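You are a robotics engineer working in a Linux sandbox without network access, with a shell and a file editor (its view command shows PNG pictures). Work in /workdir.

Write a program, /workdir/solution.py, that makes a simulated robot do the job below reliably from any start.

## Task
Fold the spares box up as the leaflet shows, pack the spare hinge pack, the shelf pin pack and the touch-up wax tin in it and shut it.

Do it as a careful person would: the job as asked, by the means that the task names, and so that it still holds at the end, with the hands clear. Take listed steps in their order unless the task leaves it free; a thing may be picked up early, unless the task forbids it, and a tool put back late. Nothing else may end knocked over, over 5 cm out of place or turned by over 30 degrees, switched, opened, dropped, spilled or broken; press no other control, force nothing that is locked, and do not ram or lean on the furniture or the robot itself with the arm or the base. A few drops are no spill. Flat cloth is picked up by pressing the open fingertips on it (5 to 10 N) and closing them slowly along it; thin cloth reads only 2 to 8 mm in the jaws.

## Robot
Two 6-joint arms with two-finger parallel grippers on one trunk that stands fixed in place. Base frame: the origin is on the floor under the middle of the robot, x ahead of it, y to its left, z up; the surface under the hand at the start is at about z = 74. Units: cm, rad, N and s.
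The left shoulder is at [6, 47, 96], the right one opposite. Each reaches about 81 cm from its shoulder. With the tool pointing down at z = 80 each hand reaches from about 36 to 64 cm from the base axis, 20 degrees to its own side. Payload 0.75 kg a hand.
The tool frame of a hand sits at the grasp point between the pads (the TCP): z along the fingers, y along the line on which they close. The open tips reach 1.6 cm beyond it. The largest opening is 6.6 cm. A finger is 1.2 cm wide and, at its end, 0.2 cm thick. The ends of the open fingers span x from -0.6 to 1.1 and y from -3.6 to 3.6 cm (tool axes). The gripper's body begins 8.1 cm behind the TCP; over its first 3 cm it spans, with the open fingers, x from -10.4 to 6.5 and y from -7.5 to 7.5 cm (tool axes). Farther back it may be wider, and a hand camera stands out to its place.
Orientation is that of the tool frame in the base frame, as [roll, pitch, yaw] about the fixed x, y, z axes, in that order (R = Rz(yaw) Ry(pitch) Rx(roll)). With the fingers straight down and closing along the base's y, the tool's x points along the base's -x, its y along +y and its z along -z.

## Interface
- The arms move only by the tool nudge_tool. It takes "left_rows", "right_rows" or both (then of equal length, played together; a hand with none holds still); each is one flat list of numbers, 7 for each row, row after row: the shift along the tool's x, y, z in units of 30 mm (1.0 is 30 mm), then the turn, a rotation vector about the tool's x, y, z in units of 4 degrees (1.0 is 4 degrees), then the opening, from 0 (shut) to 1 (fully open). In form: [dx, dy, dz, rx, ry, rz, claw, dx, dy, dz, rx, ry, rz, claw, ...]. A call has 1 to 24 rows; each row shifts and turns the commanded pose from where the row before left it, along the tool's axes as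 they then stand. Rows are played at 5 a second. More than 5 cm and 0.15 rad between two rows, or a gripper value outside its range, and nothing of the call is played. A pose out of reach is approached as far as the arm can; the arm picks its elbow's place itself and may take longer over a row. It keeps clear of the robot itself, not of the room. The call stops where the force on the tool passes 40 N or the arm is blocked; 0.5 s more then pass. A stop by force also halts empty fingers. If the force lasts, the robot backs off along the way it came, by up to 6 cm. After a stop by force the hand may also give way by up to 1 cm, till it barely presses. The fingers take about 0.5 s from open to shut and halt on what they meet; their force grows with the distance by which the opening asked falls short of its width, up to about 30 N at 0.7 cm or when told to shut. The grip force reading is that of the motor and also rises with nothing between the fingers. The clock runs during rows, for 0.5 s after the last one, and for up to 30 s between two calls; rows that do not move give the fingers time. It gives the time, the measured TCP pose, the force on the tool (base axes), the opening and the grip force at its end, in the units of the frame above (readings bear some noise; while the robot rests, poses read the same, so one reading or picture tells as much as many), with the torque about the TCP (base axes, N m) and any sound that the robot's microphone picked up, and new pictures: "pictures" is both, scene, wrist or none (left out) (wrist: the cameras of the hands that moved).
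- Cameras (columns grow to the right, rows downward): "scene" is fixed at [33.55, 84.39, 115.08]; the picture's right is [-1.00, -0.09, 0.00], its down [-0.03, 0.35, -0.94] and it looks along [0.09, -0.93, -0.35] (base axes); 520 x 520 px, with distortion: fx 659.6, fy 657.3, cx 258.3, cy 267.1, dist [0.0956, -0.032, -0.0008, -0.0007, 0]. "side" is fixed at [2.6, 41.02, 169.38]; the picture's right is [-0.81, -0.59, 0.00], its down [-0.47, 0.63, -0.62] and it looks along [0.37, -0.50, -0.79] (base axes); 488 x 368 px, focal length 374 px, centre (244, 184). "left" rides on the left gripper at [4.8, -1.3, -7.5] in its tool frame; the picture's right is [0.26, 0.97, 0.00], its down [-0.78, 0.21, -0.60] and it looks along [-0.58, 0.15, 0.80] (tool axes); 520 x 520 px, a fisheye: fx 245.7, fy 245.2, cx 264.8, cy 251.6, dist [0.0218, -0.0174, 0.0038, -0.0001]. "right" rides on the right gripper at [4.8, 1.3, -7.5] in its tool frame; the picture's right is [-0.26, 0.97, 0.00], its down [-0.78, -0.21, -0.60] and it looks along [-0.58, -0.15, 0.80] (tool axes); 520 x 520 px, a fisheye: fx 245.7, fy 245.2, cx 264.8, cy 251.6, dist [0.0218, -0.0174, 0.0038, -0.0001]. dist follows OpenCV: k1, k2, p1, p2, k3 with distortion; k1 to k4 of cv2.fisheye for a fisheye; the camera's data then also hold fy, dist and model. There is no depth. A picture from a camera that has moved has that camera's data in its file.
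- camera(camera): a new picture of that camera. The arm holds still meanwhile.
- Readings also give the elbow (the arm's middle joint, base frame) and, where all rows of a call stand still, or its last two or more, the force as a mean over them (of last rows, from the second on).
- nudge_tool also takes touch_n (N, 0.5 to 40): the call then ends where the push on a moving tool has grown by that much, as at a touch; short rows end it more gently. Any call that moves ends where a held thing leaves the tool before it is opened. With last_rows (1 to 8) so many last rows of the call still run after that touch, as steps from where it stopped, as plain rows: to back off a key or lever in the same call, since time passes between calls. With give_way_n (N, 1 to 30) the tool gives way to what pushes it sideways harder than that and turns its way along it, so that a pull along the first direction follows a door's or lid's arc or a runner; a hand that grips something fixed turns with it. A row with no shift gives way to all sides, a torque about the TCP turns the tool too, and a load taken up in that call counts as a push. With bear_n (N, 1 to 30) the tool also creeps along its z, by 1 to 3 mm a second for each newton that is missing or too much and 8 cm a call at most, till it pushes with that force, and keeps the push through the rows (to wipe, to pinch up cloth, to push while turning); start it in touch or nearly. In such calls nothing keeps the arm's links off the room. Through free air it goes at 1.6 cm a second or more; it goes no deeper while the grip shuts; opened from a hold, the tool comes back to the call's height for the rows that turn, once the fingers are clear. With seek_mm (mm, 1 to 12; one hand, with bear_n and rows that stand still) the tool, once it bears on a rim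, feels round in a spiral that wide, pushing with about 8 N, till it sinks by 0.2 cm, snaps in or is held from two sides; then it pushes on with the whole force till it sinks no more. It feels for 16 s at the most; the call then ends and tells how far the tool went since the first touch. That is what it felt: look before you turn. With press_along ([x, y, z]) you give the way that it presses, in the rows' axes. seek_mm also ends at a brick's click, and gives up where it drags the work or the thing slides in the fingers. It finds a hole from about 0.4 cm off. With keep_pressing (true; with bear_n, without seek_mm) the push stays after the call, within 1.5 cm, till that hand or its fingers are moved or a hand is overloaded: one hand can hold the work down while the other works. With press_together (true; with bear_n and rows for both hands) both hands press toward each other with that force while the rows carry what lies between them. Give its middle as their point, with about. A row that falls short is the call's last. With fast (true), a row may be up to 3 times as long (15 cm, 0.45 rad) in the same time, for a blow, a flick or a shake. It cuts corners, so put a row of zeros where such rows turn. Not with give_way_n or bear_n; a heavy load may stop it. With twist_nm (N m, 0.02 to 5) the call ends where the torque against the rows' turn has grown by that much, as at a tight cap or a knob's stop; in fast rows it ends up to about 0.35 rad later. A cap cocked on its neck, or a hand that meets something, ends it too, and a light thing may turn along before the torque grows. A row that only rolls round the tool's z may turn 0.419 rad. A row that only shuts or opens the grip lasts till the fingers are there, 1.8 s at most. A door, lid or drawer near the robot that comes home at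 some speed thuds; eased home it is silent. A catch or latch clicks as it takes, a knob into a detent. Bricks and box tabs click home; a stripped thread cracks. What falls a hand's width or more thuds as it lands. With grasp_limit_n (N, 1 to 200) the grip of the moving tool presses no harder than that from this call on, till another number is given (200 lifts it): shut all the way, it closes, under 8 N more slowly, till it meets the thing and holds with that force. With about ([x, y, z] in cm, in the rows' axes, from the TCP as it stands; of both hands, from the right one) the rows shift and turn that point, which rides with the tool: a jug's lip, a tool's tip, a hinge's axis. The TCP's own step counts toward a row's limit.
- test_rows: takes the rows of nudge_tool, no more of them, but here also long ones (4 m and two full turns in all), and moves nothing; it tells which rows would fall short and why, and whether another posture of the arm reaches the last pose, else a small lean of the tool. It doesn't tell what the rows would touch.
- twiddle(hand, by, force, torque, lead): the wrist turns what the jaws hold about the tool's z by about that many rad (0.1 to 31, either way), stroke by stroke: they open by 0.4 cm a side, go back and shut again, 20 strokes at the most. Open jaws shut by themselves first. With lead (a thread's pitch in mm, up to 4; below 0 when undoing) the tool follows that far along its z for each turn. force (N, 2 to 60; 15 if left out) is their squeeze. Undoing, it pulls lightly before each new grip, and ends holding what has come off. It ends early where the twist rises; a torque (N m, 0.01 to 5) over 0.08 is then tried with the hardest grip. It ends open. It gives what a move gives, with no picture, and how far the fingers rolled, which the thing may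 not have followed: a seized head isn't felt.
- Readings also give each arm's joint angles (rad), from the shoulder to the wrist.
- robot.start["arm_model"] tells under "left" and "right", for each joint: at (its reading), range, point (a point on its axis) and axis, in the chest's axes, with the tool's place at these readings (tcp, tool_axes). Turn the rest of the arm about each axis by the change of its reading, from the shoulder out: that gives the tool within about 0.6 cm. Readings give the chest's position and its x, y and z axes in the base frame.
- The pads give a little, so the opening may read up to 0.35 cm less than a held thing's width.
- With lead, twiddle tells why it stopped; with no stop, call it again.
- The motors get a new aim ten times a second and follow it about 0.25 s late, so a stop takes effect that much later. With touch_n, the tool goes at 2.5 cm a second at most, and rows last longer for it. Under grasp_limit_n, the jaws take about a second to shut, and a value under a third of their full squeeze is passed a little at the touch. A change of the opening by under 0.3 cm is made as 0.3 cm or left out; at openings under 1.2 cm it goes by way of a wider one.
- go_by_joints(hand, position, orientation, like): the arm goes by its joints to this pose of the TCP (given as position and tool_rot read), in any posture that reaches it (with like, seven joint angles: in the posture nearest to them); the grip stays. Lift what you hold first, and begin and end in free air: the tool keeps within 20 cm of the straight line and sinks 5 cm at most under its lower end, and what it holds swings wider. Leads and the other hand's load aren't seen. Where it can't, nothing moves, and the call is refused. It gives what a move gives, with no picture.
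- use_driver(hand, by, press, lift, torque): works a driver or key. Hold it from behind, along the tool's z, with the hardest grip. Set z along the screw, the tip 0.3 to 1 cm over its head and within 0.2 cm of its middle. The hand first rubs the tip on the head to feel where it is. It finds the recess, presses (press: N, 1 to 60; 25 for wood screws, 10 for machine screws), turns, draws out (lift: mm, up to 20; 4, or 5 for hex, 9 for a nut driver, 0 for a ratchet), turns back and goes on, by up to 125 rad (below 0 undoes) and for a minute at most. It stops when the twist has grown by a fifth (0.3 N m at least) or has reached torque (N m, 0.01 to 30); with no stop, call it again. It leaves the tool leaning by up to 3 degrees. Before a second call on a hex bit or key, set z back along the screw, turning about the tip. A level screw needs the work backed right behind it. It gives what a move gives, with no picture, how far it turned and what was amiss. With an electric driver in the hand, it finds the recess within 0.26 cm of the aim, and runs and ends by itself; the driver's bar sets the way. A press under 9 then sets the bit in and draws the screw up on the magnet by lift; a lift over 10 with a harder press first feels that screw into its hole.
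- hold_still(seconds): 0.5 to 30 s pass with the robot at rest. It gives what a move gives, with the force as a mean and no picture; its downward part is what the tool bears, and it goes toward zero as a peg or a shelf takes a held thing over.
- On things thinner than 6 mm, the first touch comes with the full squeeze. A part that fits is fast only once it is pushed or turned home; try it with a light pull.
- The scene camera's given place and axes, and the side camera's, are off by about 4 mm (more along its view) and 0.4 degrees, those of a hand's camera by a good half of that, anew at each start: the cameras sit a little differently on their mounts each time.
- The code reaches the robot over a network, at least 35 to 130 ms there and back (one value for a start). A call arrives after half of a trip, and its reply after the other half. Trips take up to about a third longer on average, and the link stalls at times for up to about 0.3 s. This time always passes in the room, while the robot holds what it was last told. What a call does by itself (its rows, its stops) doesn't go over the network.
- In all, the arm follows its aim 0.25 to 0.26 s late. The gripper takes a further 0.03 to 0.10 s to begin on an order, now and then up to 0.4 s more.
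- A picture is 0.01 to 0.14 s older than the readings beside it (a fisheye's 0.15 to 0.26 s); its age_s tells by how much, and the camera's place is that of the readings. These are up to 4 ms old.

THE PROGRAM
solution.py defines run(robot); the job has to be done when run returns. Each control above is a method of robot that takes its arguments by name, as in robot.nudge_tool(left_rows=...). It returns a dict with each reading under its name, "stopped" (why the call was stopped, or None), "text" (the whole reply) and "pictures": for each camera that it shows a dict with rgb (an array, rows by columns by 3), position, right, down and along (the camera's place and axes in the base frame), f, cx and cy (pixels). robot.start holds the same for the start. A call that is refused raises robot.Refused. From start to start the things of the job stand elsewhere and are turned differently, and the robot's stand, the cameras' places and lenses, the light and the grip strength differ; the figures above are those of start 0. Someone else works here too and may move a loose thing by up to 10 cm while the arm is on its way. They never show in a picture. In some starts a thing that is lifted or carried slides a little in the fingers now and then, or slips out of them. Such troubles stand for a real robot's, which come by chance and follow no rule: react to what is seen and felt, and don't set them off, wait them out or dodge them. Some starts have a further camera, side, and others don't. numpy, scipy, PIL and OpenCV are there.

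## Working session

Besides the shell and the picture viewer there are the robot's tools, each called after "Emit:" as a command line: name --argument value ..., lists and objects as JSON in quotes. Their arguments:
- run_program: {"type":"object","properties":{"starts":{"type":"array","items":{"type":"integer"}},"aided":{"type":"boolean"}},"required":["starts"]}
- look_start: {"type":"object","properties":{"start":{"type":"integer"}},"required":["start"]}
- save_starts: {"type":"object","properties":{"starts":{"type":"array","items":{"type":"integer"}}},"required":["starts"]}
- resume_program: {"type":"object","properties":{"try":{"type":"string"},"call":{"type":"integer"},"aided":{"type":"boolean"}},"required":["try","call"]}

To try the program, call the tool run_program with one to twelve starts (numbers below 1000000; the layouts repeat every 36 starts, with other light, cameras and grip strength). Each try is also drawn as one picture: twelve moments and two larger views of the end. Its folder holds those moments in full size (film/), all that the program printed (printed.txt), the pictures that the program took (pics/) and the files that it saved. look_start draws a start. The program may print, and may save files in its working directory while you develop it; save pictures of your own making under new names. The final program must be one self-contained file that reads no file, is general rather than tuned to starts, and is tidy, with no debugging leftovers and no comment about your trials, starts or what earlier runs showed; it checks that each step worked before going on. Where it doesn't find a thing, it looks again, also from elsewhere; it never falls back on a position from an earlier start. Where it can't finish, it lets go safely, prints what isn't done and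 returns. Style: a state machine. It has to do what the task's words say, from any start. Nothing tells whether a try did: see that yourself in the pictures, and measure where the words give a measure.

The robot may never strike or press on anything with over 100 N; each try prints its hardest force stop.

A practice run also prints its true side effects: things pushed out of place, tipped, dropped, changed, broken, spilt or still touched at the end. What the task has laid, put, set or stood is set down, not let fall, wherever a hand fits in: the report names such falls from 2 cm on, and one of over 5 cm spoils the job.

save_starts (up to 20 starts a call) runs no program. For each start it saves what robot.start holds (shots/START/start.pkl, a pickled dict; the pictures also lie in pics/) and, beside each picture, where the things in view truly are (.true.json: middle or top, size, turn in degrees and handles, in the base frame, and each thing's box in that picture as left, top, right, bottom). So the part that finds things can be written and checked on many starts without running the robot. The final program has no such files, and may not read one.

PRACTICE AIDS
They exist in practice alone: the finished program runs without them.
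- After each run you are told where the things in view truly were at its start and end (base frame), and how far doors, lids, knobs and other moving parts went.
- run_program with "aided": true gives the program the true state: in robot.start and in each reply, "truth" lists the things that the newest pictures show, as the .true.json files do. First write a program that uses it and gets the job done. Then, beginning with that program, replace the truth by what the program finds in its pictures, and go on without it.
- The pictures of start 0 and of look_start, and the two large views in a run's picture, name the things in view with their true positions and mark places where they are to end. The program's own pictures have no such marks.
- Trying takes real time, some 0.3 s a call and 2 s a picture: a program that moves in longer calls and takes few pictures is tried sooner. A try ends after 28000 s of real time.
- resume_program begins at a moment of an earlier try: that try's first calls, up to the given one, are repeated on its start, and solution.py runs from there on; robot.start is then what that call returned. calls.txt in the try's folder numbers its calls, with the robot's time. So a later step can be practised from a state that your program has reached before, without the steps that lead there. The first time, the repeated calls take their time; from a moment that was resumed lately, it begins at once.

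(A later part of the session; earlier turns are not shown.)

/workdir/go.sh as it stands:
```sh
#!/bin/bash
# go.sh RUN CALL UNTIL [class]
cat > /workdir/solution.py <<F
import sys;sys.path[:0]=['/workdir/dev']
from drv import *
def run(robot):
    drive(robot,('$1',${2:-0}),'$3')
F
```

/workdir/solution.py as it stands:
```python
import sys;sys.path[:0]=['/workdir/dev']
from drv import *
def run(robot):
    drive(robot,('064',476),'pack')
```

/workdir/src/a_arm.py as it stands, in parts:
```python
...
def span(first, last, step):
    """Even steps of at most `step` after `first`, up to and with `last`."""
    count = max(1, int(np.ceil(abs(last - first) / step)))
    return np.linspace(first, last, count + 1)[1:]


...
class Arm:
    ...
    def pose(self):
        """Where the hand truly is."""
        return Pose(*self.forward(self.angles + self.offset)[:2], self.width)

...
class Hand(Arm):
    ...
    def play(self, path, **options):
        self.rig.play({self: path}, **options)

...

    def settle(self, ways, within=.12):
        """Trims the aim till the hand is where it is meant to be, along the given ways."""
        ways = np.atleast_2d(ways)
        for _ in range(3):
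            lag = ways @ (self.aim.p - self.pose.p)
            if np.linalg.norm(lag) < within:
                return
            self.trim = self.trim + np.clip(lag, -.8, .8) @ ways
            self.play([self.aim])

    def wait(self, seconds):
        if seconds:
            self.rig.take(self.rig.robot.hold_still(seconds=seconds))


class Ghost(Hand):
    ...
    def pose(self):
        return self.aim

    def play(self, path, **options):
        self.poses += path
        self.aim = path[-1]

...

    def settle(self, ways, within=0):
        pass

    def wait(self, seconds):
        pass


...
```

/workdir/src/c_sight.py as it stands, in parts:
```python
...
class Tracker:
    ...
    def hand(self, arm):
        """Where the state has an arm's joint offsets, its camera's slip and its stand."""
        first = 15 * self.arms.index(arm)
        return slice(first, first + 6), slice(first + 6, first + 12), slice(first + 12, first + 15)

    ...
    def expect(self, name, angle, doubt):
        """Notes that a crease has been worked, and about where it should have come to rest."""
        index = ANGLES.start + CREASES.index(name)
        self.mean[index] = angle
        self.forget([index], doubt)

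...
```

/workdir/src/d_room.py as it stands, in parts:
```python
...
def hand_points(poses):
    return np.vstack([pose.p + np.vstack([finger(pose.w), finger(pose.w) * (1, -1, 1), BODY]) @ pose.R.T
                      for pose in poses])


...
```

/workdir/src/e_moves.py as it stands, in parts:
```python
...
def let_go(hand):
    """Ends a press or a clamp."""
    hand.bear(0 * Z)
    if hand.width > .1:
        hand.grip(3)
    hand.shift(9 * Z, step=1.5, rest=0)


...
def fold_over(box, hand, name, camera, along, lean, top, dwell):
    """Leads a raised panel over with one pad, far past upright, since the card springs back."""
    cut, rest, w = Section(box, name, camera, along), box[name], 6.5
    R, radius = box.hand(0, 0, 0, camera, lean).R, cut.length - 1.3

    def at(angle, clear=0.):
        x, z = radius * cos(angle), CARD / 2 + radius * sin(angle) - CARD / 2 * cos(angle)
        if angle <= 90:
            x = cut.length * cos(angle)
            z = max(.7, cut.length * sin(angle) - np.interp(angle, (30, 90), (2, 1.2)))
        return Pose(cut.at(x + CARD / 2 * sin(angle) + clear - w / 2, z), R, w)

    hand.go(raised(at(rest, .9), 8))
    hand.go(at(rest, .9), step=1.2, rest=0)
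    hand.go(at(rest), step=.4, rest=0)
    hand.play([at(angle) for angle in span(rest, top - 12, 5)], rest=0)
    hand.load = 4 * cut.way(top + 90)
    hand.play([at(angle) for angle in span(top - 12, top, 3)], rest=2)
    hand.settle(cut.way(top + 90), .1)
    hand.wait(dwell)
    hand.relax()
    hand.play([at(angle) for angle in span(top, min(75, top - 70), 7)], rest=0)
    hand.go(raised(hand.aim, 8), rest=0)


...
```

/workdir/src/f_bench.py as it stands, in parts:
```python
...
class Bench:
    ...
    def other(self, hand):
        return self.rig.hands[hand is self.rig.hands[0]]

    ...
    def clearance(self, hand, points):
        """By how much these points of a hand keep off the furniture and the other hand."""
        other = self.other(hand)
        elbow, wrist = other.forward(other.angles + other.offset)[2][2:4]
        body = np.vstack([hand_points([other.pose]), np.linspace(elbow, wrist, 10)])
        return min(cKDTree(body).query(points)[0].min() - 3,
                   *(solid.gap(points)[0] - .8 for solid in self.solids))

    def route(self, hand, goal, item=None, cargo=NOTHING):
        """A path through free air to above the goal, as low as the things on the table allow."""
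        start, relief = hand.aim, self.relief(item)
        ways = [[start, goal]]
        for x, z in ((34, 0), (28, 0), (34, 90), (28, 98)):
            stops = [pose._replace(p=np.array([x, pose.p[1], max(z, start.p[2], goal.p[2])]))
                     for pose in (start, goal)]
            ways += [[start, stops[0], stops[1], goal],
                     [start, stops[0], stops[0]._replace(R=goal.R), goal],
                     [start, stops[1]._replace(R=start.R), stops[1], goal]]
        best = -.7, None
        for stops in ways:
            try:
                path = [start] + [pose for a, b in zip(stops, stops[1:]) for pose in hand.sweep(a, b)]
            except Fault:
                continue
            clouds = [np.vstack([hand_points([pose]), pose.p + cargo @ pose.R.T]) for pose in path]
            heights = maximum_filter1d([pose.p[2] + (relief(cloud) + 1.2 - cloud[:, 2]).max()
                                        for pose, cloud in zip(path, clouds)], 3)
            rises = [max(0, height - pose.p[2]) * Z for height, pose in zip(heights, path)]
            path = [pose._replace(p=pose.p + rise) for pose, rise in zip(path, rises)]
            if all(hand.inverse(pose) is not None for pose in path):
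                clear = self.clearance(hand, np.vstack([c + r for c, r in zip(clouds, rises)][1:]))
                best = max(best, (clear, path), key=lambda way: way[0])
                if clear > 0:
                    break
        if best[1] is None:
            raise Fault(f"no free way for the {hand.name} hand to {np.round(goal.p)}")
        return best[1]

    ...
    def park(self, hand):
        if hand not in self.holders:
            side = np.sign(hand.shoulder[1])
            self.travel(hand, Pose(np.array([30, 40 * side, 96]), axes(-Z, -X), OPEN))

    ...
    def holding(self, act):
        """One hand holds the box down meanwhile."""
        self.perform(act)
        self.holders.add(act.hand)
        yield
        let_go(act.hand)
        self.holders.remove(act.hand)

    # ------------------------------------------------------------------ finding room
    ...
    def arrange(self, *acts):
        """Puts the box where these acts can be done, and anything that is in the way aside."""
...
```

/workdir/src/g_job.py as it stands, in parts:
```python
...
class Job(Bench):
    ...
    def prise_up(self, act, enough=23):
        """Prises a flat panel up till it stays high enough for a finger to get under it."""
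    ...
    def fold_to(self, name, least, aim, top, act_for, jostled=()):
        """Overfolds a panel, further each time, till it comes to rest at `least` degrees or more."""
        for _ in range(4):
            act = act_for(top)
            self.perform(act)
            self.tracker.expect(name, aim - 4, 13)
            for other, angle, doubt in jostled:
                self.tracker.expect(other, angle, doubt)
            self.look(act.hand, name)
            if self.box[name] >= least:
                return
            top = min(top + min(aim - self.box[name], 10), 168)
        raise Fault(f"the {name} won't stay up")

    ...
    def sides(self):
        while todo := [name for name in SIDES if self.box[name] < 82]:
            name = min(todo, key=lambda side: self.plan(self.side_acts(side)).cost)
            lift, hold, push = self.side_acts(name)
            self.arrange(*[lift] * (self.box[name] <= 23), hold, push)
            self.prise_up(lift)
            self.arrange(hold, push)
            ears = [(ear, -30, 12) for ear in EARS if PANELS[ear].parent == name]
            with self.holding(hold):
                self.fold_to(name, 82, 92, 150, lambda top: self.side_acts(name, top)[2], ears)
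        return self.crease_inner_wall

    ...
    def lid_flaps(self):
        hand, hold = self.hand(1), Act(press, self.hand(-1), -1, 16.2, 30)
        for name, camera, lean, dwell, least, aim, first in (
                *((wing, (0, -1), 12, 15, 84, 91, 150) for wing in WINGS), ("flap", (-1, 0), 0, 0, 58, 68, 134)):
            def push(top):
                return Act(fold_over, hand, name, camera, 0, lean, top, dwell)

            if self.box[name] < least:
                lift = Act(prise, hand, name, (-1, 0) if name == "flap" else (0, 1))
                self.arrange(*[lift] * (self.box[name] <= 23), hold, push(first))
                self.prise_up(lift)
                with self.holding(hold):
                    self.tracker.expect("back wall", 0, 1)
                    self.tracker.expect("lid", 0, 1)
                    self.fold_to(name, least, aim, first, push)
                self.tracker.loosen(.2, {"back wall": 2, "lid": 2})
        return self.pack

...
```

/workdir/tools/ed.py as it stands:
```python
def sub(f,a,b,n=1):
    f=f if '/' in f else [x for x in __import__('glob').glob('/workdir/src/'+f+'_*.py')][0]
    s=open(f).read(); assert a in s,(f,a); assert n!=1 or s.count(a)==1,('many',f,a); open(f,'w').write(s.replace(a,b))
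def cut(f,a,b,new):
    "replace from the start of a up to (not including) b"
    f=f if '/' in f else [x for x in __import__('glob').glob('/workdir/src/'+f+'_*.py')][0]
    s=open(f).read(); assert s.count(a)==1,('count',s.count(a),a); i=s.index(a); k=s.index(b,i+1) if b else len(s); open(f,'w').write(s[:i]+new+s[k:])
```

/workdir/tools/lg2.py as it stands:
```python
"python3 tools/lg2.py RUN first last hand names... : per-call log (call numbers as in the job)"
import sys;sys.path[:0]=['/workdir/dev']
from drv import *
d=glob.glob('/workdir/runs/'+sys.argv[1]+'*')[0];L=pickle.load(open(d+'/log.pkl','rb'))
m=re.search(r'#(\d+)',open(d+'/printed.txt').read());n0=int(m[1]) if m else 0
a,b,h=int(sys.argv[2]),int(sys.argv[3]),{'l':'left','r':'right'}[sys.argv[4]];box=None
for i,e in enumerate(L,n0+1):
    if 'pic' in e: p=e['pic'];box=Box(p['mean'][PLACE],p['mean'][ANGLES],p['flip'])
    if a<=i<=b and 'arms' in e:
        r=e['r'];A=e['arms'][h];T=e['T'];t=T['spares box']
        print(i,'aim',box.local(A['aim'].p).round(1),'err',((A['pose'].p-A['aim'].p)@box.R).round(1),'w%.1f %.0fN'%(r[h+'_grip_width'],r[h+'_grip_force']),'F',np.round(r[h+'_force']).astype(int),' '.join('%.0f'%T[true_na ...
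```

Emit:
resume_program --try "064_start35" --call 476 --aided true

```text
start 35: the program ran to its end; ended at 1341 s after 159 calls; force stops 0; side effects: none; picture: runs/065_start35/film.png
truly, at the start (base frame, cm): spares box middle [37.0, -6.8, 74.1], turned -10.0 degrees; spare hinge pack middle [43.9, -41.1, 75.2], turned -14.0 degrees; spares box inside top [37.1, -6.7, 74.3], turned -10.0 degrees; shelf pin pack middle [34.0, -39.6, 75.1], turned -86.0 degrees; touch-up wax tin middle [58.3, 32.4, 75.2], turned 144.0 degrees; spares box back wall middle [39.1, 4.3, 74.1], turned to -0.0 degrees (shut 90.0, open 0.0); spares box left back ear middle [27.0, 6.5, 74.1], turned to 0.0 degrees (shut 90.0, open 0.0); spares box left side middle [24.9, -4.6, 74.1], turned to 0.0 degrees (shut 90.0, open 0.0); spares box lid middle [41.0, 14.9, 74.1], turned to 0.0 degrees (shut 90.0, open 0.0); spares box left lid wing middle [30.0, 17.3, 74.1], turned to 0.0 degrees (shut 90.0, open 0.0); spares box right back ear middle [51.2, 2.0, 74.1], turned to 0.0 degrees (shut 90.0, open 0.0); spares box right side middle [49.1, -9.0, 74.1], turned to 0.0 degrees (shut 90.0, open 0.0); spares box right lid wing middle [52.2, 13.2, 74.1], turned to 0.0 degrees (shut 90.0, open 0.0); spares box front wall middle [35.0, -18.0, 74.1], turned to -0.0 degrees (shut 90.0, open 0.0); spares box left front ear middle [22.9, -15.7, 74.1], turned to -0.0 degrees (shut 90.0, open 0.0); spares box inner wall middle [33.9, -23.8, 74.1], turned to -0.0 degrees (shut 90.0, open 0.0)
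truly, at the end (base frame, cm): spares box middle [41.3, -5.3, 74.1], turned 0.0 degrees; spare hinge pack middle [43.9, -41.1, 75.2], turned -14.0 degrees; spares box inside top [41.3, -5.1, 74.3], turned 0.0 degrees; shelf pin pack middle [34.0, -39.6, 75.1], turned -86.0 degrees; touch-up wax tin middle [58.3, 32.4, 75.2], turned 144.0 degrees; spares box back wall middle [41.2, 6.0, 74.2], turned to 1.6 degrees (shut 90.0, open 0.0); spares box left back ear middle [34.4, 3.3, 76.9], turned to 83.7 degrees (shut 90.0, open 0.0); spares box lid middle [41.1, 16.8, 74.4], turned to -1.1 degrees (shut 90.0, open 0.0); spares box right back ear middle [48.0, 3.1, 76.9], turned to 89.2 degrees (shut 90.0, open 0.0); spares box right lid wing middle [50.0, 17.2, 76.4], turned to 98.8 degrees (shut 90.0, open 0.0); spares box left lid wing middle [30.6, 17.1, 75.9], turned to 49.3 degrees (shut 90.0, open 0.0); spares box lid flap middle [41.1, 27.0, 75.1], turned to 18.1 degrees (shut 90.0, open 0.0); spares box left side middle [31.6, -5.4, 76.8], turned to 88.7 degrees (shut 90.0, open 0.0); spares box right side middle [51.0, -5.2, 76.8], turned to 88.7 degrees (shut 90.0, open 0.0); spares box wall top middle [41.4, -13.7, 79.5], turned to 78.5 degrees (shut 90.0, open 0.0); spares box inner wall middle [41.4, -13.3, 77.0], turned to 100.6 degrees (shut 90.0, open 0.0)
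truly, parts that move: spares box back wall turns from 90 (shut) to 0 (open) degrees: -0 at the start, -0.1 to 85.7 on the way, 1.6 at the end; spares box left back ear turns from 90 (shut) to 0 (open) degrees: 0 at the start, 0 to 89.3 on the way, 83.7 at the end; spares box left side turns from 90 (shut) to 0 (open) degrees: 0 at the start, 0 to 90.2 on the way, 88.7 at the end; spares box lid turns from 90 (shut) to 0 (open) degrees: 0 at the start, -2.3 to 11.4 on the way, -1.1 at the end; spares box left lid wing turns from 90 (shut) to 0 (open) degrees: 0 at the start, 0 to 98.8 on the way, 49.3 at the end; spares box right back ear turns from 90 (shut) to 0 (open) degrees: 0 at the start, 0 to 90 on the way, 89.2 at the end; spares box right side turns from 90 (shut) to 0 (open) degrees: 0 at the start, 0 to 88.8 on the way, 88.7 at the end; spares box right lid wing turns from 90 (shut) to 0 (open) degrees: 0 at the start, 0 to 165.4 on the way, 98.8 at the end
== back_wall #476 t=995 fw=90/90 top=80/78 in=100/101 ns=89/89 nfe=90/90 nbe=84/84 fs=89/89 ffe=90/90 fbe=90/90 @38.7,-3.6,-1 e1.0,0.1,-1
#476 prise l flap
#492   look l 1p q0.84 flap=20/22 @38.9,-4.9,-1 e1.1,0.1,0
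#492 press r
#500 raise_back_wall l
#517   look l 1p q0.87 lid=0/-0? flap=19/19 @38.9,-4.8,-1 e1.1,0.0,0
== lid_flaps #519 t=1096 fw=90/90 top=80/78 in=100/101 bw=3/3? flap=19/19 ns=90/89 nfe=90/90 nbe=84/84 fs=89/89 ffe=90/90 fbe=90/90 @38.9,-4.8,-1 e1.1,0.0,0
#519 prise l far wing
#538   look l 2p q0.80 fW=21/20? @39.7,-4.8,-2 e0.9,-0.1,0
#538 prise l far wing
#554   look l 1p q0.72 fW=41/41 @39.6,-4.9,1 e1.0,0.1,-0
#554 press r
#563 fold_over l
#579   look l 1p q0.84 fW=79/79 @39.7,-4.9,3 e0.9,-0.1,-0
#579 fold_over l
#592   look l 1p q0.77 fW=99/99 @39.8,-4.8,3 e1.0,-0.0,-0
#594 prise l near wing
#612   look l 1p q0.85 nW=22/22 @40.8,-5.1,1 e0.9,0.0,-1
#612 prise l near wing
#627   look l 1p q0.62 nW=54/49 @41.9,-5.3,1 e0.6,0.0,1
#627 press r
EXC Fault("the right hand can't reach [42.1 11.  75.6]") ['step:326', 'lid_flaps:224', '__enter__:141', 'holding:198', 'perform:38', 'perform:193', 'press:18', 'go:247', 'play:244', 'play:326', 'solve:173']
```

```bash
cd /workdir; python3 tools/lg2.py 065 500 517 l "back wall" lid flap | cut -c1-150; python3 tools/lg2.py 065 563 592 l "far wing" lid | cut -c1-150
```

```text
500 aim [-9.5 44.8 22. ] err [ 0.1 -0.2 -0.1] w6.6 0N F [ 5 -1  0] 0 -0 22 [37.8, -4.9] -1 
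501 aim [-0.  36.   7.1] err [-0.1  0.  -0.5] w6.6 0N F [-2  1  5] 0 -0 22 [37.8, -4.9] -1 
502 aim [-0.  36.   7.1] err [-0.1  0.  -0.5] w6.6 0N F [-1  1  4] 0 -0 22 [37.8, -4.9] -1 
504 aim [ 0.1 36.   7.1] err [-0.  -0.1 -0.5] w6.6 0N F [-8  0  3] 0 -0 22 [37.8, -4.9] -1 
505 aim [ 0.1 32.2  2.5] err [ 0.3  0.1 -0.2] w6.5 0N F [-10   7  14] 0 -0 22 [37.8, -4.9] -1 
506 aim [ 0.1 32.2  2.5] err [ 0.3 -0.1 -0.5] w1.5 0N F [-5  3  4] 0 1 31 [37.8, -4.9] -1 
507 aim [ 0.1 31.6  1.8] err [ 0.3  0.1 -0.3] w1.5 1N F [-6  2  5] 0 1 32 [37.8, -4.9] -1 
508 aim [ 0.1 31.6  1.8] err [ 0.3 -0.2 -0.2] w0.2 25N F [-8  2  6] 0 -0 49 [37.8, -4.9] -1 
509 aim [ 0.1 17.3 22.3] err [ 0.2 -0.1 -0.4] w0.2 25N F [-10  10  -3] 59 11 3 [37.8, -4.8] -1 
510 aim [ 0.1  8.3 23.8] err [ 0.2 -0.2 -0.4] w0.2 25N F [-14  17  -7] 85 9 -13 [37.8, -4.8] -1 
511 aim [ 0.1  8.3 23.8] err [ 0.2 -0.2 -0.3] w0.2 25N F [-11  14  -6] 86 8 -13 [37.8, -4.8] -1 
512 aim [ 0.1 29.6 10.7] err [ 0.3 -0.1 -0.3] w0.2 25N F [2 1 5] 86 0 33 [37.8, -4.8] -1 
513 aim [ 0.1 31.6  1.8] err [ 0.4 -0.1 -0.2] w0.2 25N F [-3  1  9] 86 -0 48 [37.8, -4.8] -1 
514 aim [ 0.1 31.6  1.8] err [ 0.4 -0.1 -0.3] w0.2 25N F [-3  1 10] 86 -0 48 [37.8, -4.8] -1 
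515 aim [ 0.1 35.4  6.3] err [ 0.2 -0.2 -0.2] w3.0 0N F [ 9 -2 -7] 3 -0 19 [37.8, -4.8] -1 
516 aim [ 0.1 35.4  6.3] err [ 0.1 -0.2 -0.2] w3.0 0N F [ 7 -3 -7] 3 -0 19 [37.8, -4.8] -1 
563 aim [-9.  45.1 22. ] err [-0.  -0.3 -0. ] w6.6 0N F [ 5 -2 -1] 41 0 [38.6, -5.0] 1 
564 aim [10.4 23.5  8. ] err [ 0.3 -0.2 -0.2] w6.6 0N F [-12   7   1] 41 0 [38.6, -5.0] 1 
565 aim [10.4 23.5  8. ] err [ 0.3 -0.2 -0.2] w6.6 0N F [-12   6   1] 41 0 [38.6, -5.0] 1 
567 aim [10.3 23.4  8. ] err [ 0.3 -0.1 -0.2] w6.6 0N F [-12   6   1] 41 0 [38.6, -5.0] 1 
568 aim [10.3 23.4  1.1] err [ 0.3 -0.1 -0.3] w6.6 0N F [ 1 -1  4] 41 0 [38.6, -5.0] 1 
569 aim [ 9.4 23.4  1.1] err [ 0.3 -0.1 -0.4] w6.6 0N F [14 -9 -6] 41 0 [38.6, -5.0] 1 
570 aim [ 3.6 23.5  2.4] err [1.6 0.4 0.5] w6.6 0N F [16 -4 -1] 95 0 [38.8, -4.8] 2 
571 aim [ 3.2 23.5  1.9] err [1.3 0.3 0.4] w6.6 0N F [ 8 -1  8] 114 0 [38.8, -4.8] 2 
572 aim [ 3.2 23.5  1.9] err [ 0.6  0.2 -0.5] w6.6 0N F [4 1 8] 148 0 [38.8, -4.8] 2 
573 aim [ 3.2 23.5  1.9] err [ 0.5  0.3 -0.6] w6.6 0N F [-2  4  2] 148 0 [38.8, -4.8] 2 
574 aim [ 3.2 23.5  1.9] err [ 0.8  0.3 -0.3] w6.6 0N F [ 9 -2 -4] 137 0 [38.8, -4.8] 3 
575 aim [ 3.2 23.5  1.9] err [ 0.9  0.3 -0.1] w6.6 0N F [ 5 -1 -2] 128 0 [38.8, -4.8] 3 
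576 aim [ 7.2 23.5  2.9] err [ 0.1 -0.3 -0.3] w6.6 0N F [-11   6   3] 79 0 [38.8, -4.8] 3 
577 aim [ 7.2 23.5  8. ] err [ 0.2 -0.2 -0.3] w6.6 0N F [ 0  0 -8] 79 0 [38.8, -4.8] 3 
578 aim [ 7.2 23.5  8. ] err [ 0.3 -0.1 -0.2] w6.6 0N F [ 1 -2 -6] 79 0 [38.8, -4.8] 3 
580 aim [ 7.3 23.8  8. ] err [ 0.2 -0.1 -0.3] w6.6 0N F [14 -7 -4] 79 0 [38.8, -4.8] 3 
581 aim [ 7.3 23.8  8. ] err [ 0.2 -0.1 -0.3] w6.6 0N F [12 -6 -4] 79 0 [38.8, -4.8] 3 
583 aim [ 7.9 23.5  8. ] err [ 0.2 -0.1 -0.3] w6.6 0N F [12 -6 -4] 79 0 [38.8, -4.8] 3 
584 aim [ 7.9 23.5  3.1] err [ 0.3 -0.1 -0.2] w6.6 0N F [ 2 -2  4] 79 0 [38.8, -4.8] 3 
585 aim [ 7.  23.5  3.1] err [ 0.2 -0.2 -0.3] w6.6 0N F [12 -8 -6] 79 0 [38.8, -4.8] 3 
586 aim [ 3.3 23.5  2. ] err [ 0.9 -0.1  0.4] w6.6 0N F [2 0 5] 132 0 [38.8, -4.8] 3 
587 aim [ 3.  23.5  1.4] err [ 0.5 -0.1 -0.2] w6.6 0N F [ 5 -1  7] 160 0 [38.8, -4.8] 3 
588 aim [ 3.  23.5  1.4] err [ 0.3 -0.  -0.4] w6.6 0N F [ 3 -1  5] 165 0 [38.8, -4.8] 3 
589 aim [ 7.2 23.5  2.9] err [ 0.2 -0.2 -0.3] w6.6 0N F [-10   5   2] 99 0 [38.8, -4.8] 3 
590 aim [ 7.2 23.5  8. ] err [ 0.2 -0.1 -0.3] w6.6 0N F [ 0 -1 -7] 99 0 [38.8, -4.8] 3 
591 aim [ 7.2 23.5  8. ] err [ 0.2 -0.1 -0.2] w6.6 0N F [ 0 -1 -8] 99 0 [38.8, -4.8] 3 
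```

View /workdir/runs/065_start35/film.png

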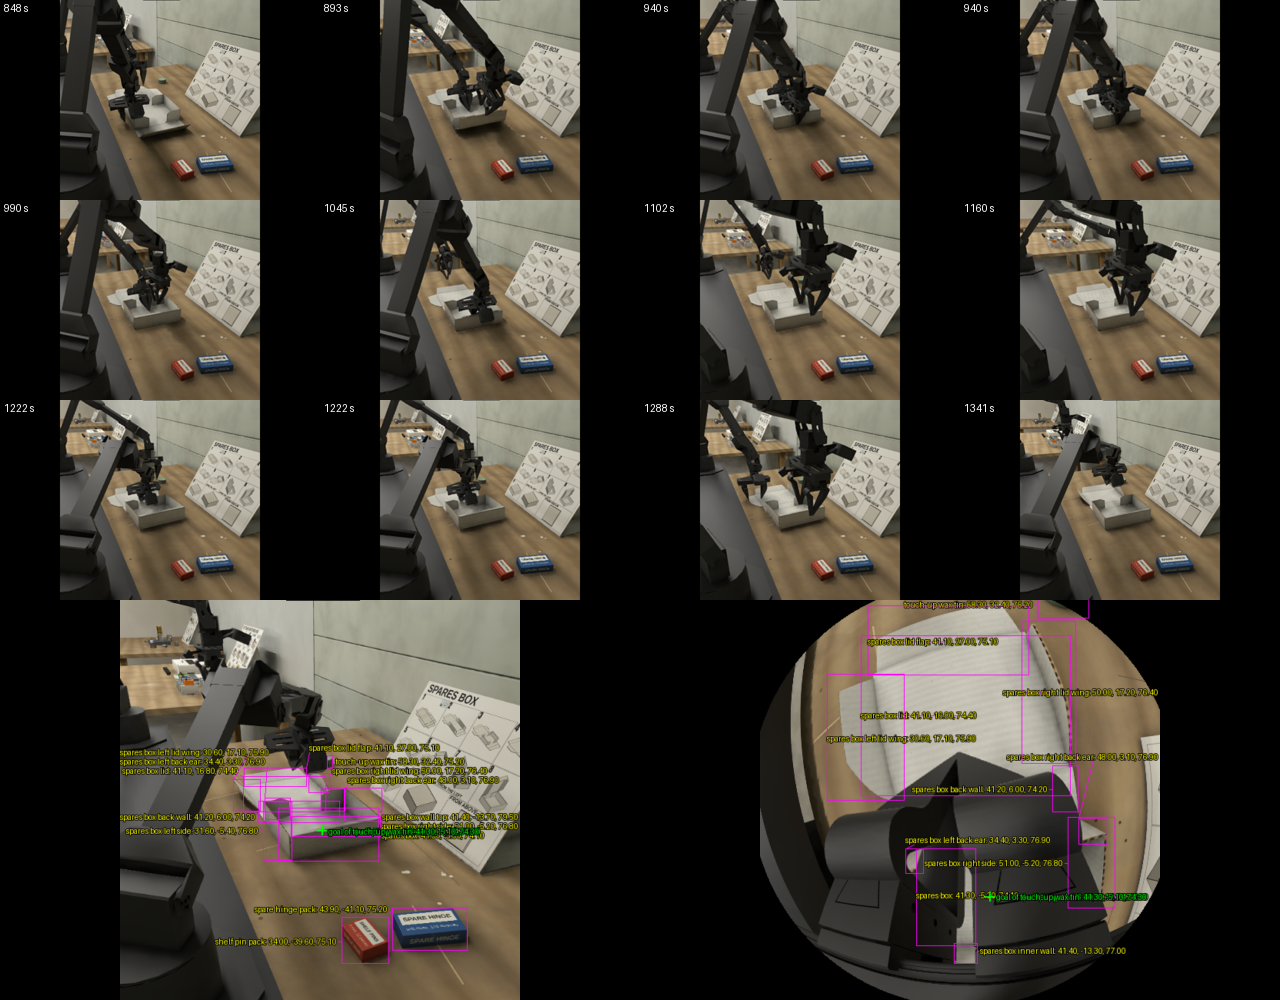

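```bash
cd /workdir; cat > /tmp/e1.py <<'EOF'
from ed import *
cut('a','    def settle(self, ways, within=.12):','    def wait(self, seconds):\n        if','''    def settle(self, ways, within=.12, least=-.8):
        """Trims the aim till the hand is where it is meant to be, along the given ways."""
        ways = np.atleast_2d(ways)
        for _ in range(3):
            lag = np.clip(ways @ (self.aim.p - self.pose.p), least, .8)
            if np.linalg.norm(lag) < within:
                return
            self.trim = self.trim + lag @ ways
            self.play([self.aim])

''')
sub('a','''    def settle(self, ways, within=0):
        pass''','''    def settle(self, ways, within=0, least=0):
        pass''')
sub('e','''    hand.play([at(angle) for angle in span(rest, top - 12, 5)], rest=0)
    hand.load = 4 * cut.way(top + 90)
    hand.play([at(angle) for angle in span(top - 12, top, 3)], rest=2)
    hand.settle(cut.way(top + 90), .1)
''','''    hand.play([at(angle) for angle in span(rest, 95, 5)], rest=0)
    hand.load = 5 * cut.way(205)
    hand.play([at(angle) for angle in span(95, top - 12, 5)], rest=0)
    hand.load = 4 * cut.way(top + 90)
    hand.play([at(angle) for angle in span(top - 12, top, 3)], rest=2)
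    hand.settle(cut.way(top + 90), .15, 0)
''')
sub('g','top = min(top + min(aim - self.box[name], 10), 168)','top = min(top + min((aim - self.box[name]) / 2, 10), 168)')
sub('g','''                self.prise_up(lift)
                with self.holding(hold):
                    self.tracker.expect("back wall", 0, 1)''','''                self.prise_up(lift)
                self.arrange(hold, push(first))
                with self.holding(hold):
                    self.tracker.expect("back wall", 0, 1)''')
EOF
PYTHONPATH=tools python3 /tmp/e1.py; ./go.sh 065 519 shut
```

```text
(no output)
```

Emit:
resume_program --try "065_start35" --call 519 --aided true

```text
start 35: the program ran to its end; ended at 1240 s after 70 calls; force stops 0; side effects: none; picture: runs/066_start35/film.png
truly, at the start (base frame, cm): spares box middle [37.0, -6.8, 74.1], turned -10.0 degrees; spare hinge pack middle [43.9, -41.1, 75.2], turned -14.0 degrees; spares box inside top [37.1, -6.7, 74.3], turned -10.0 degrees; shelf pin pack middle [34.0, -39.6, 75.1], turned -86.0 degrees; touch-up wax tin middle [58.3, 32.4, 75.2], turned 144.0 degrees; spares box back wall middle [39.1, 4.3, 74.1], turned to -0.0 degrees (shut 90.0, open 0.0); spares box left back ear middle [27.0, 6.5, 74.1], turned to 0.0 degrees (shut 90.0, open 0.0); spares box left side middle [24.9, -4.6, 74.1], turned to 0.0 degrees (shut 90.0, open 0.0); spares box lid middle [41.0, 14.9, 74.1], turned to 0.0 degrees (shut 90.0, open 0.0); spares box left lid wing middle [30.0, 17.3, 74.1], turned to 0.0 degrees (shut 90.0, open 0.0); spares box right back ear middle [51.2, 2.0, 74.1], turned to 0.0 degrees (shut 90.0, open 0.0); spares box right side middle [49.1, -9.0, 74.1], turned to 0.0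 degrees (shut 90.0, open 0.0); spares box right lid wing middle [52.2, 13.2, 74.1], turned to 0.0 degrees (shut 90.0, open 0.0); spares box front wall middle [35.0, -18.0, 74.1], turned to -0.0 degrees (shut 90.0, open 0.0); spares box left front ear middle [22.9, -15.7, 74.1], turned to -0.0 degrees (shut 90.0, open 0.0); spares box inner wall middle [33.9, -23.8, 74.1], turned to -0.0 degrees (shut 90.0, open 0.0)
truly, at the end (base frame, cm): spares box middle [38.5, -4.6, 74.1], turned 1.0 degrees; spare hinge pack middle [43.9, -41.1, 75.2], turned -14.0 degrees; spares box inside top [38.5, -4.4, 74.3], turned 1.0 degrees; shelf pin pack middle [34.0, -39.6, 75.1], turned -86.0 degrees; touch-up wax tin middle [58.3, 32.4, 75.2], turned 144.0 degrees; spares box back wall middle [38.2, 6.7, 74.3], turned to 3.5 degrees (shut 90.0, open 0.0); spares box lid middle [38.0, 17.5, 74.9], turned to -0.8 degrees (shut 90.0, open 0.0); spares box left back ear middle [31.5, 3.9, 76.9], turned to 83.9 degrees (shut 90.0, open 0.0); spares box right back ear middle [45.1, 3.9, 76.9], turned to 89.4 degrees (shut 90.0, open 0.0); spares box right lid wing middle [46.9, 17.9, 76.9], turned to 98.0 degrees (shut 90.0, open 0.0); spares box left lid wing middle [26.7, 17.6, 74.9], turned to 0.3 degrees (shut 90.0, open 0.0); spares box lid flap middle [37.8, 27.7, 76.0], turned to 18.4 degrees (shut 90.0, open 0.0); spares box left side middle [28.8, -4.8, 76.8], turned to 88.7 degrees (shut 90.0, open 0.0); spares box right side middle [48.2, -4.4, 76.8], turned to 88.7 degrees (shut 90.0, open 0.0); spares box wall top middle [38.6, -13.0, 79.5], turned to 78.5 degrees (shut 90.0, open 0.0); spares box inner wall middle [38.6, -12.6, 77.0], turned to 100.6 degrees (shut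 90.0, open 0.0)
truly, parts that move: spares box back wall turns from 90 (shut) to 0 (open) degrees: -0 at the start, -0.1 to 85.7 on the way, 3.5 at the end; spares box left back ear turns from 90 (shut) to 0 (open) degrees: 0 at the start, 0 to 89.3 on the way, 83.9 at the end; spares box left side turns from 90 (shut) to 0 (open) degrees: 0 at the start, 0 to 88.8 on the way, 88.7 at the end; spares box lid turns from 90 (shut) to 0 (open) degrees: 0 at the start, -4.6 to 11.4 on the way, -0.8 at the end; spares box left lid wing turns from 90 (shut) to 0 (open) degrees: 0 at the start, 0 to 0.3 on the way, 0.3 at the end; spares box right back ear turns from 90 (shut) to 0 (open) degrees: 0 at the start, 0 to 89.7 on the way, 89.4 at the end; spares box right side turns from 90 (shut) to 0 (open) degrees: 0 at the start, 0 to 88.8 on the way, 88.7 at the end; spares box right lid wing turns from 90 (shut) to 0 (open) degrees: 0 at the start, 0 to 164 on the way, 98 at the end
== lid_flaps #519 t=1096 fw=90/90 top=80/78 in=100/101 flap=19/19 ns=90/89 nfe=90/90 nbe=84/84 fs=89/89 ffe=90/90 fbe=90/90 @38.9,-4.8,-1 e1.1,0.0,0
#519 prise l far wing
#538   look l 2p q0.81 fW=19/17 @39.7,-4.7,-2 e1.0,-0.1,-0
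#538 prise l far wing
#554   look l 1p q0.71 fW=36/36 @39.4,-4.7,-0 e1.1,0.0,-0
#554 press r
#563 fold_over l
#587   look l 4p q0.82 fW=98/98 @39.5,-4.6,1 e1.0,0.0,0
#589 prise l near wing
EXC Fault('no free way for the right hand to [ 30. -40.  96.]') ['step:327', 'lid_flaps:223', 'prise_up:104', 'perform:38', 'perform:184', 'park:121', 'travel:116', 'route:111']
```

```bash
cd /workdir; cat > /tmp/e1.py <<'EOF'
from ed import *
sub('f','''        best = -.7, None
''','''        best = min(-.7, self.clearance(hand, hand_points([start])) - .5), None
''')
sub('f','''        yield
        let_go(act.hand)
''','''        yield
        lifted = act.hand.aim._replace(p=act.hand.aim.p + 9 * Z)
        if self.clearance(act.hand, hand_points([act.hand.aim, lifted])) < 1:
            self.park(self.other(act.hand))
        let_go(act.hand)
''')
sub('g','(wing, (0, -1), 12, 15, 84, 91, 150)','(wing, (0, -1), 12, 15, 84, 91, 144)')
sub('g','("flap", (-1, 0), 0, 0, 58, 68, 134)','("flap", (-1, 0), 0, 0, 58, 68, 128)')
EOF
PYTHONPATH=tools python3 /tmp/e1.py; ./go.sh 065 519 shut
```

```text
(no output)
```

Emit:
resume_program --try "065_start35" --call 519 --aided true

```text
start 35: the program ran to its end; ended at 1571 s after 235 calls; force stops 0; side effects: none; picture: runs/067_start35/film.png
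truly, at the start (base frame, cm): spares box middle [37.0, -6.8, 74.1], turned -10.0 degrees; spare hinge pack middle [43.9, -41.1, 75.2], turned -14.0 degrees; spares box inside top [37.1, -6.7, 74.3], turned -10.0 degrees; shelf pin pack middle [34.0, -39.6, 75.1], turned -86.0 degrees; touch-up wax tin middle [58.3, 32.4, 75.2], turned 144.0 degrees; spares box back wall middle [39.1, 4.3, 74.1], turned to -0.0 degrees (shut 90.0, open 0.0); spares box left back ear middle [27.0, 6.5, 74.1], turned to 0.0 degrees (shut 90.0, open 0.0); spares box left side middle [24.9, -4.6, 74.1], turned to 0.0 degrees (shut 90.0, open 0.0); spares box lid middle [41.0, 14.9, 74.1], turned to 0.0 degrees (shut 90.0, open 0.0); spares box left lid wing middle [30.0, 17.3, 74.1], turned to 0.0 degrees (shut 90.0, open 0.0); spares box right back ear middle [51.2, 2.0, 74.1], turned to 0.0 degrees (shut 90.0, open 0.0); spares box right side middle [49.1, -9.0, 74.1], turned to 0.0 degrees (shut 90.0, open 0.0); spares box right lid wing middle [52.2, 13.2, 74.1], turned to 0.0 degrees (shut 90.0, open 0.0); spares box front wall middle [35.0, -18.0, 74.1], turned to -0.0 degrees (shut 90.0, open 0.0); spares box left front ear middle [22.9, -15.7, 74.1], turned to -0.0 degrees (shut 90.0, open 0.0); spares box inner wall middle [33.9, -23.8, 74.1], turned to -0.0 degrees (shut 90.0, open 0.0)
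truly, at the end (base frame, cm): spares box middle [38.9, -5.3, 74.1], turned 0.0 degrees; spare hinge pack middle [42.7, -5.6, 75.5], turned 90.0 degrees; spares box inside top [38.9, -5.2, 74.3], turned 0.0 degrees; shelf pin pack middle [35.3, -8.2, 75.4], turned -91.0 degrees; touch-up wax tin middle [35.0, -1.7, 75.5], turned 52.0 degrees; spares box left back ear middle [32.1, 3.3, 76.9], turned to 83.6 degrees (shut 90.0, open 0.0); spares box left side middle [29.2, -5.3, 76.8], turned to 88.7 degrees (shut 90.0, open 0.0); spares box wall top middle [38.9, -13.7, 79.5], turned to 78.5 degrees (shut 90.0, open 0.0); spares box back wall middle [38.9, 6.0, 74.4], turned to 5.0 degrees (shut 90.0, open 0.0); spares box right back ear middle [45.7, 3.0, 76.9], turned to 89.1 degrees (shut 90.0, open 0.0); spares box inner wall middle [38.9, -13.3, 77.0], turned to 100.5 degrees (shut 90.0, open 0.0); spares box left front ear middle [32.1, -13.7, 76.9], turned to 89.6 degrees (shut 90.0, open 0.0); spares box front wall middle [38.9, -14.0, 76.8], turned to 89.6 degrees (shut 90.0, open 0.0); spares box right side middle [48.6, -5.4, 76.8], turned to 88.7 degrees (shut 90.0, open 0.0); spares box left lid wing middle [29.8, 16.9, 77.3], turned to 90.9 degrees (shut 90.0, open 0.0); spares box lid middle [39.0, 16.7, 75.2], turned to -0.8 degrees (shut 90.0, open 0.0)
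truly, parts that move: spares box back wall turns from 90 (shut) to 0 (open) degrees: -0 at the start, -0 to 9.4 on the way, 5 at the end; spares box left back ear turns from 90 (shut) to 0 (open) degrees: 0 at the start, 0 to 84.3 on the way, 83.6 at the end; spares box left side turns from 90 (shut) to 0 (open) degrees: 0 at the start, 0 to 88.7 on the way, 88.7 at the end; spares box lid turns from 90 (shut) to 0 (open) degrees: 0 at the start, -4.5 to 0.8 on the way, -0.8 at the end; spares box left lid wing turns from 90 (shut) to 0 (open) degrees: 0 at the start, 0 to 152.3 on the way, 90.9 at the end; spares box right back ear turns from 90 (shut) to 0 (open) degrees: 0 at the start, 0 to 89.5 on the way, 89.1 at the end; spares box right side turns from 90 (shut) to 0 (open) degrees: 0 at the start, 0 to 88.7 on the way, 88.7 at the end; spares box right lid wing turns from 90 (shut) to 0 (open) degrees: 0 at the start, 0 to 154.1 on the way, 91.6 at the end
== lid_flaps #519 t=1096 fw=90/90 top=80/78 in=100/101 flap=19/19 ns=90/89 nfe=90/90 nbe=84/84 fs=89/89 ffe=90/90 fbe=90/90 @38.9,-4.8,-1 e1.1,0.0,0
#519 prise l far wing
#535   look l 1p q0.79 fW=21/19 @39.7,-4.6,-1 e1.0,-0.0,1
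#535 prise l far wing
#551   look l 1p q0.75 fW=43/43 @39.3,-4.8,1 e1.0,0.0,-0
#551 press r
#560 fold_over l
#584   look l 4p q0.82 fW=92/92 @39.5,-4.7,2 e1.1,0.0,0
#587 prise l near wing
#605   look l 1p q0.87 nW=26/25 @40.1,-5.0,0 e1.0,0.1,0
#605 press r
#615 fold_over l
#630   look l 1p q0.85 nW=90/91 @40.0,-5.2,-0 e0.9,0.0,-0
#634 prise l flap
#659   look l 3p q0.61 bw=1/9 flap=66/66 @40.0,-5.3,-1 e1.1,-0.0,-1
#659 press r
#667   look r 1p q0.71  @40.0,-5.2,-1 e1.1,0.1,-1
#672 fold_over l
#687   look l 1p q0.79 flap=68/67 @40.0,-5.2,-0 e1.1,0.1,-0
== pack #689 t=1451 fw=90/90? top=77/78 in=100/100 bw=0/5 flap=68/67 ns=88/89 nW=91/91 nfe=90/90? nbe=84/84 fs=90/89 fW=92/92 ffe=90/90? fbe=88/89 @40.0,-5.2,-0 e1.1,0.1,-0
#693   sight hinge 0.19 [ 0.82 -0.02] 0 
#696   look r 1p q0.81  @40.1,-5.2,-0 e1.2,0.1,-0
#699   sight hinge 0.12 [0.96 0.07] 0 
#710   sight hinge 0.03 [1.08 0.19] 0 
#713   sight pin 0.10 [0.95 0.07] 0 
#716   look r 1p q0.76  @40.0,-5.2,0 e1.1,0.1,0
#719   sight pin 0.07 [1.   0.12] -1 
#729   sight pin 0.09 [1.05 0.22] 0 
#733   sight wax 0.07 [0.95 0.05] 54 
#736   look l 1p q0.71  @40.0,-5.3,-0 e1.1,0.0,-0
#739   sight wax 0.06 [1.03 0.06] 38 
#754   sight wax 0.02 [ 1.02 -0.02] -10 
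END fw=90/90 top=77/78 in=100/100 bw=3/5 flap=68/67? ns=89/89 nW=91/91 nfe=90/90 nbe=83/84 fs=89/89 fW=91/92? ffe=90/90? fbe=89/89 @40.0,-5.3,-0 e1.1,0.0,-0 754 111
```

```bash
cd /workdir; ls runs/067_start35/*.pkl
./go.sh 067 754 none
```

```text
runs/067_start35/log.pkl
runs/067_start35/snap_0519_lid_flaps.pkl
runs/067_start35/snap_0689_pack.pkl
runs/067_start35/snap_0754_shut.pkl
```

Emit:
resume_program --try "067_start35" --call 754 --aided true

```text
start 35: the program ran to its end; ended at 1833 s after 94 calls; force stops 0; side effects: none; picture: runs/068_start35/film.png
truly, at the start (base frame, cm): spares box middle [37.0, -6.8, 74.1], turned -10.0 degrees; spare hinge pack middle [43.9, -41.1, 75.2], turned -14.0 degrees; spares box inside top [37.1, -6.7, 74.3], turned -10.0 degrees; shelf pin pack middle [34.0, -39.6, 75.1], turned -86.0 degrees; touch-up wax tin middle [58.3, 32.4, 75.2], turned 144.0 degrees; spares box back wall middle [39.1, 4.3, 74.1], turned to -0.0 degrees (shut 90.0, open 0.0); spares box left back ear middle [27.0, 6.5, 74.1], turned to 0.0 degrees (shut 90.0, open 0.0); spares box left side middle [24.9, -4.6, 74.1], turned to 0.0 degrees (shut 90.0, open 0.0); spares box lid middle [41.0, 14.9, 74.1], turned to 0.0 degrees (shut 90.0, open 0.0); spares box left lid wing middle [30.0, 17.3, 74.1], turned to 0.0 degrees (shut 90.0, open 0.0); spares box right back ear middle [51.2, 2.0, 74.1], turned to 0.0 degrees (shut 90.0, open 0.0); spares box right side middle [49.1, -9.0, 74.1], turned to 0.0 degrees (shut 90.0, open 0.0); spares box right lid wing middle [52.2, 13.2, 74.1], turned to 0.0 degrees (shut 90.0, open 0.0); spares box front wall middle [35.0, -18.0, 74.1], turned to -0.0 degrees (shut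 90.0, open 0.0); spares box left front ear middle [22.9, -15.7, 74.1], turned to -0.0 degrees (shut 90.0, open 0.0); spares box inner wall middle [33.9, -23.8, 74.1], turned to -0.0 degrees (shut 90.0, open 0.0)
truly, at the end (base frame, cm): spares box middle [39.2, -5.4, 74.1], turned -1.0 degrees; spare hinge pack middle [43.0, -5.8, 75.5], turned 89.0 degrees; spares box inside top [39.2, -5.2, 74.3], turned -1.0 degrees; shelf pin pack middle [35.5, -8.3, 75.4], turned -91.0 degrees; touch-up wax tin middle [35.3, -1.7, 75.5], turned 52.0 degrees; spares box wall top middle [39.1, -13.7, 79.5], turned to 78.6 degrees (shut 90.0, open 0.0); spares box left front ear middle [32.3, -13.6, 76.8], turned to 89.6 degrees (shut 90.0, open 0.0); spares box front wall middle [39.1, -14.1, 76.8], turned to 89.6 degrees (shut 90.0, open 0.0); spares box inner wall middle [39.1, -13.4, 77.0], turned to 100.5 degrees (shut 90.0, open 0.0); spares box lid flap middle [39.1, -12.9, 76.6], turned to 85.4 degrees (shut 90.0, open 0.0); spares box right front ear middle [45.8, -13.8, 76.8], turned to 89.6 degrees (shut 90.0, open 0.0); spares box left side middle [29.5, -5.2, 76.8], turned to 89.6 degrees (shut 90.0, open 0.0); spares box left lid wing middle [30.0, -4.8, 77.0], turned to 90.4 degrees (shut 90.0, open 0.0); spares box lid middle [39.2, -4.7, 79.1], turned to 94.4 degrees (shut 90.0, open 0.0); spares box left back ear middle [32.6, 3.1, 76.8], turned to 89.5 degrees (shut 90.0, open 0.0); spares box back wall middle [39.3, 3.4, 76.8], turned to 87.9 degrees (shut 90.0, open 0.0)
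truly, parts that move: spares box back wall turns from 90 (shut) to 0 (open) degrees: -0 at the start, -0 to 90.5 on the way, 87.9 at the end; spares box left back ear turns from 90 (shut) to 0 (open) degrees: 0 at the start, 0 to 93.1 on the way, 89.5 at the end; spares box left side turns from 90 (shut) to 0 (open) degrees: 0 at the start, 0 to 89.6 on the way, 89.6 at the end; spares box lid turns from 90 (shut) to 0 (open) degrees: 0 at the start, -4.5 to 94.4 on the way, 94.4 at the end; spares box left lid wing turns from 90 (shut) to 0 (open) degrees: 0 at the start, 0 to 152.3 on the way, 90.4 at the end; spares box right back ear turns from 90 (shut) to 0 (open) degrees: 0 at the start, 0 to 93.1 on the way, 89.6 at the end; spares box right side turns from 90 (shut) to 0 (open) degrees: 0 at the start, 0 to 89.6 on the way, 89.6 at the end; spares box right lid wing turns from 90 (shut) to 0 (open) degrees: 0 at the start, 0 to 154.1 on the way, 91 at the end
== shut #754 t=1571 fw=90/90 top=77/78 in=100/100 bw=3/5 ns=89/89 nW=91/91 nfe=90/90 nbe=83/84 fs=89/89 fbe=89/89 @40.0,-5.3,-0 e1.1,0.0,-0
#754 press r
#763 lift_lid l
#778   look l 1p q0.91 lid=-0/-1 @40.0,-5.2,-0 e1.0,0.0,-0
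#778 lift_lid l
#793   look l 1p q0.91 lid=-0/-1 @40.0,-5.1,-1 e1.0,0.1,0
#793 lift_lid l
#808   look l 1p q0.91 lid=0/-1 @40.2,-5.0,-1 e1.0,0.1,0
#808 bring_lid_over l
== tuck #820 t=1737 fw=91/90 top=74/79 in=100/100 bw=7/90 lid=-1/39 flap=65/65? ns=90/89? nW=91/91 nfe=90/90 nbe=90/90 fs=89/89? fW=92/92 ffe=90/90 fbe=90/90 @40.2,-5.0,-1 e1.0,0.4,0
#826   look r 1p q0.72 lid=62/61 flap=65/65 @40.2,-5.3,-1 e1.0,0.3,-0
#830   look r 1p q0.75 lid=63/64 flap=64/65 @40.2,-5.3,-1 e1.0,0.3,-0
== check #841 t=1806 fw=91/90 top=74/79 in=100/100 bw=91/88 lid=63/94 flap=88/85 ns=88/89? nW=91/90? nfe=90/90 nbe=90/90 fs=89/90? fW=92/91 ffe=90/90 fbe=90/90 @40.2,-5.3,-1 e1.0,0.1,-0
#846   look r 1p q0.66 lid=91/94 @40.3,-5.1,-2 e1.1,0.3,-1
END fw=91/90 top=74/79 in=100/100 bw=89/88 lid=91/94 flap=88/85 ns=89/90 nW=91/90 nfe=90/90 nbe=90/90 fs=90/90? fW=92/91? ffe=90/90 fbe=90/90? @40.3,-5.1,-2 e1.1,0.3,-1 848 122
```

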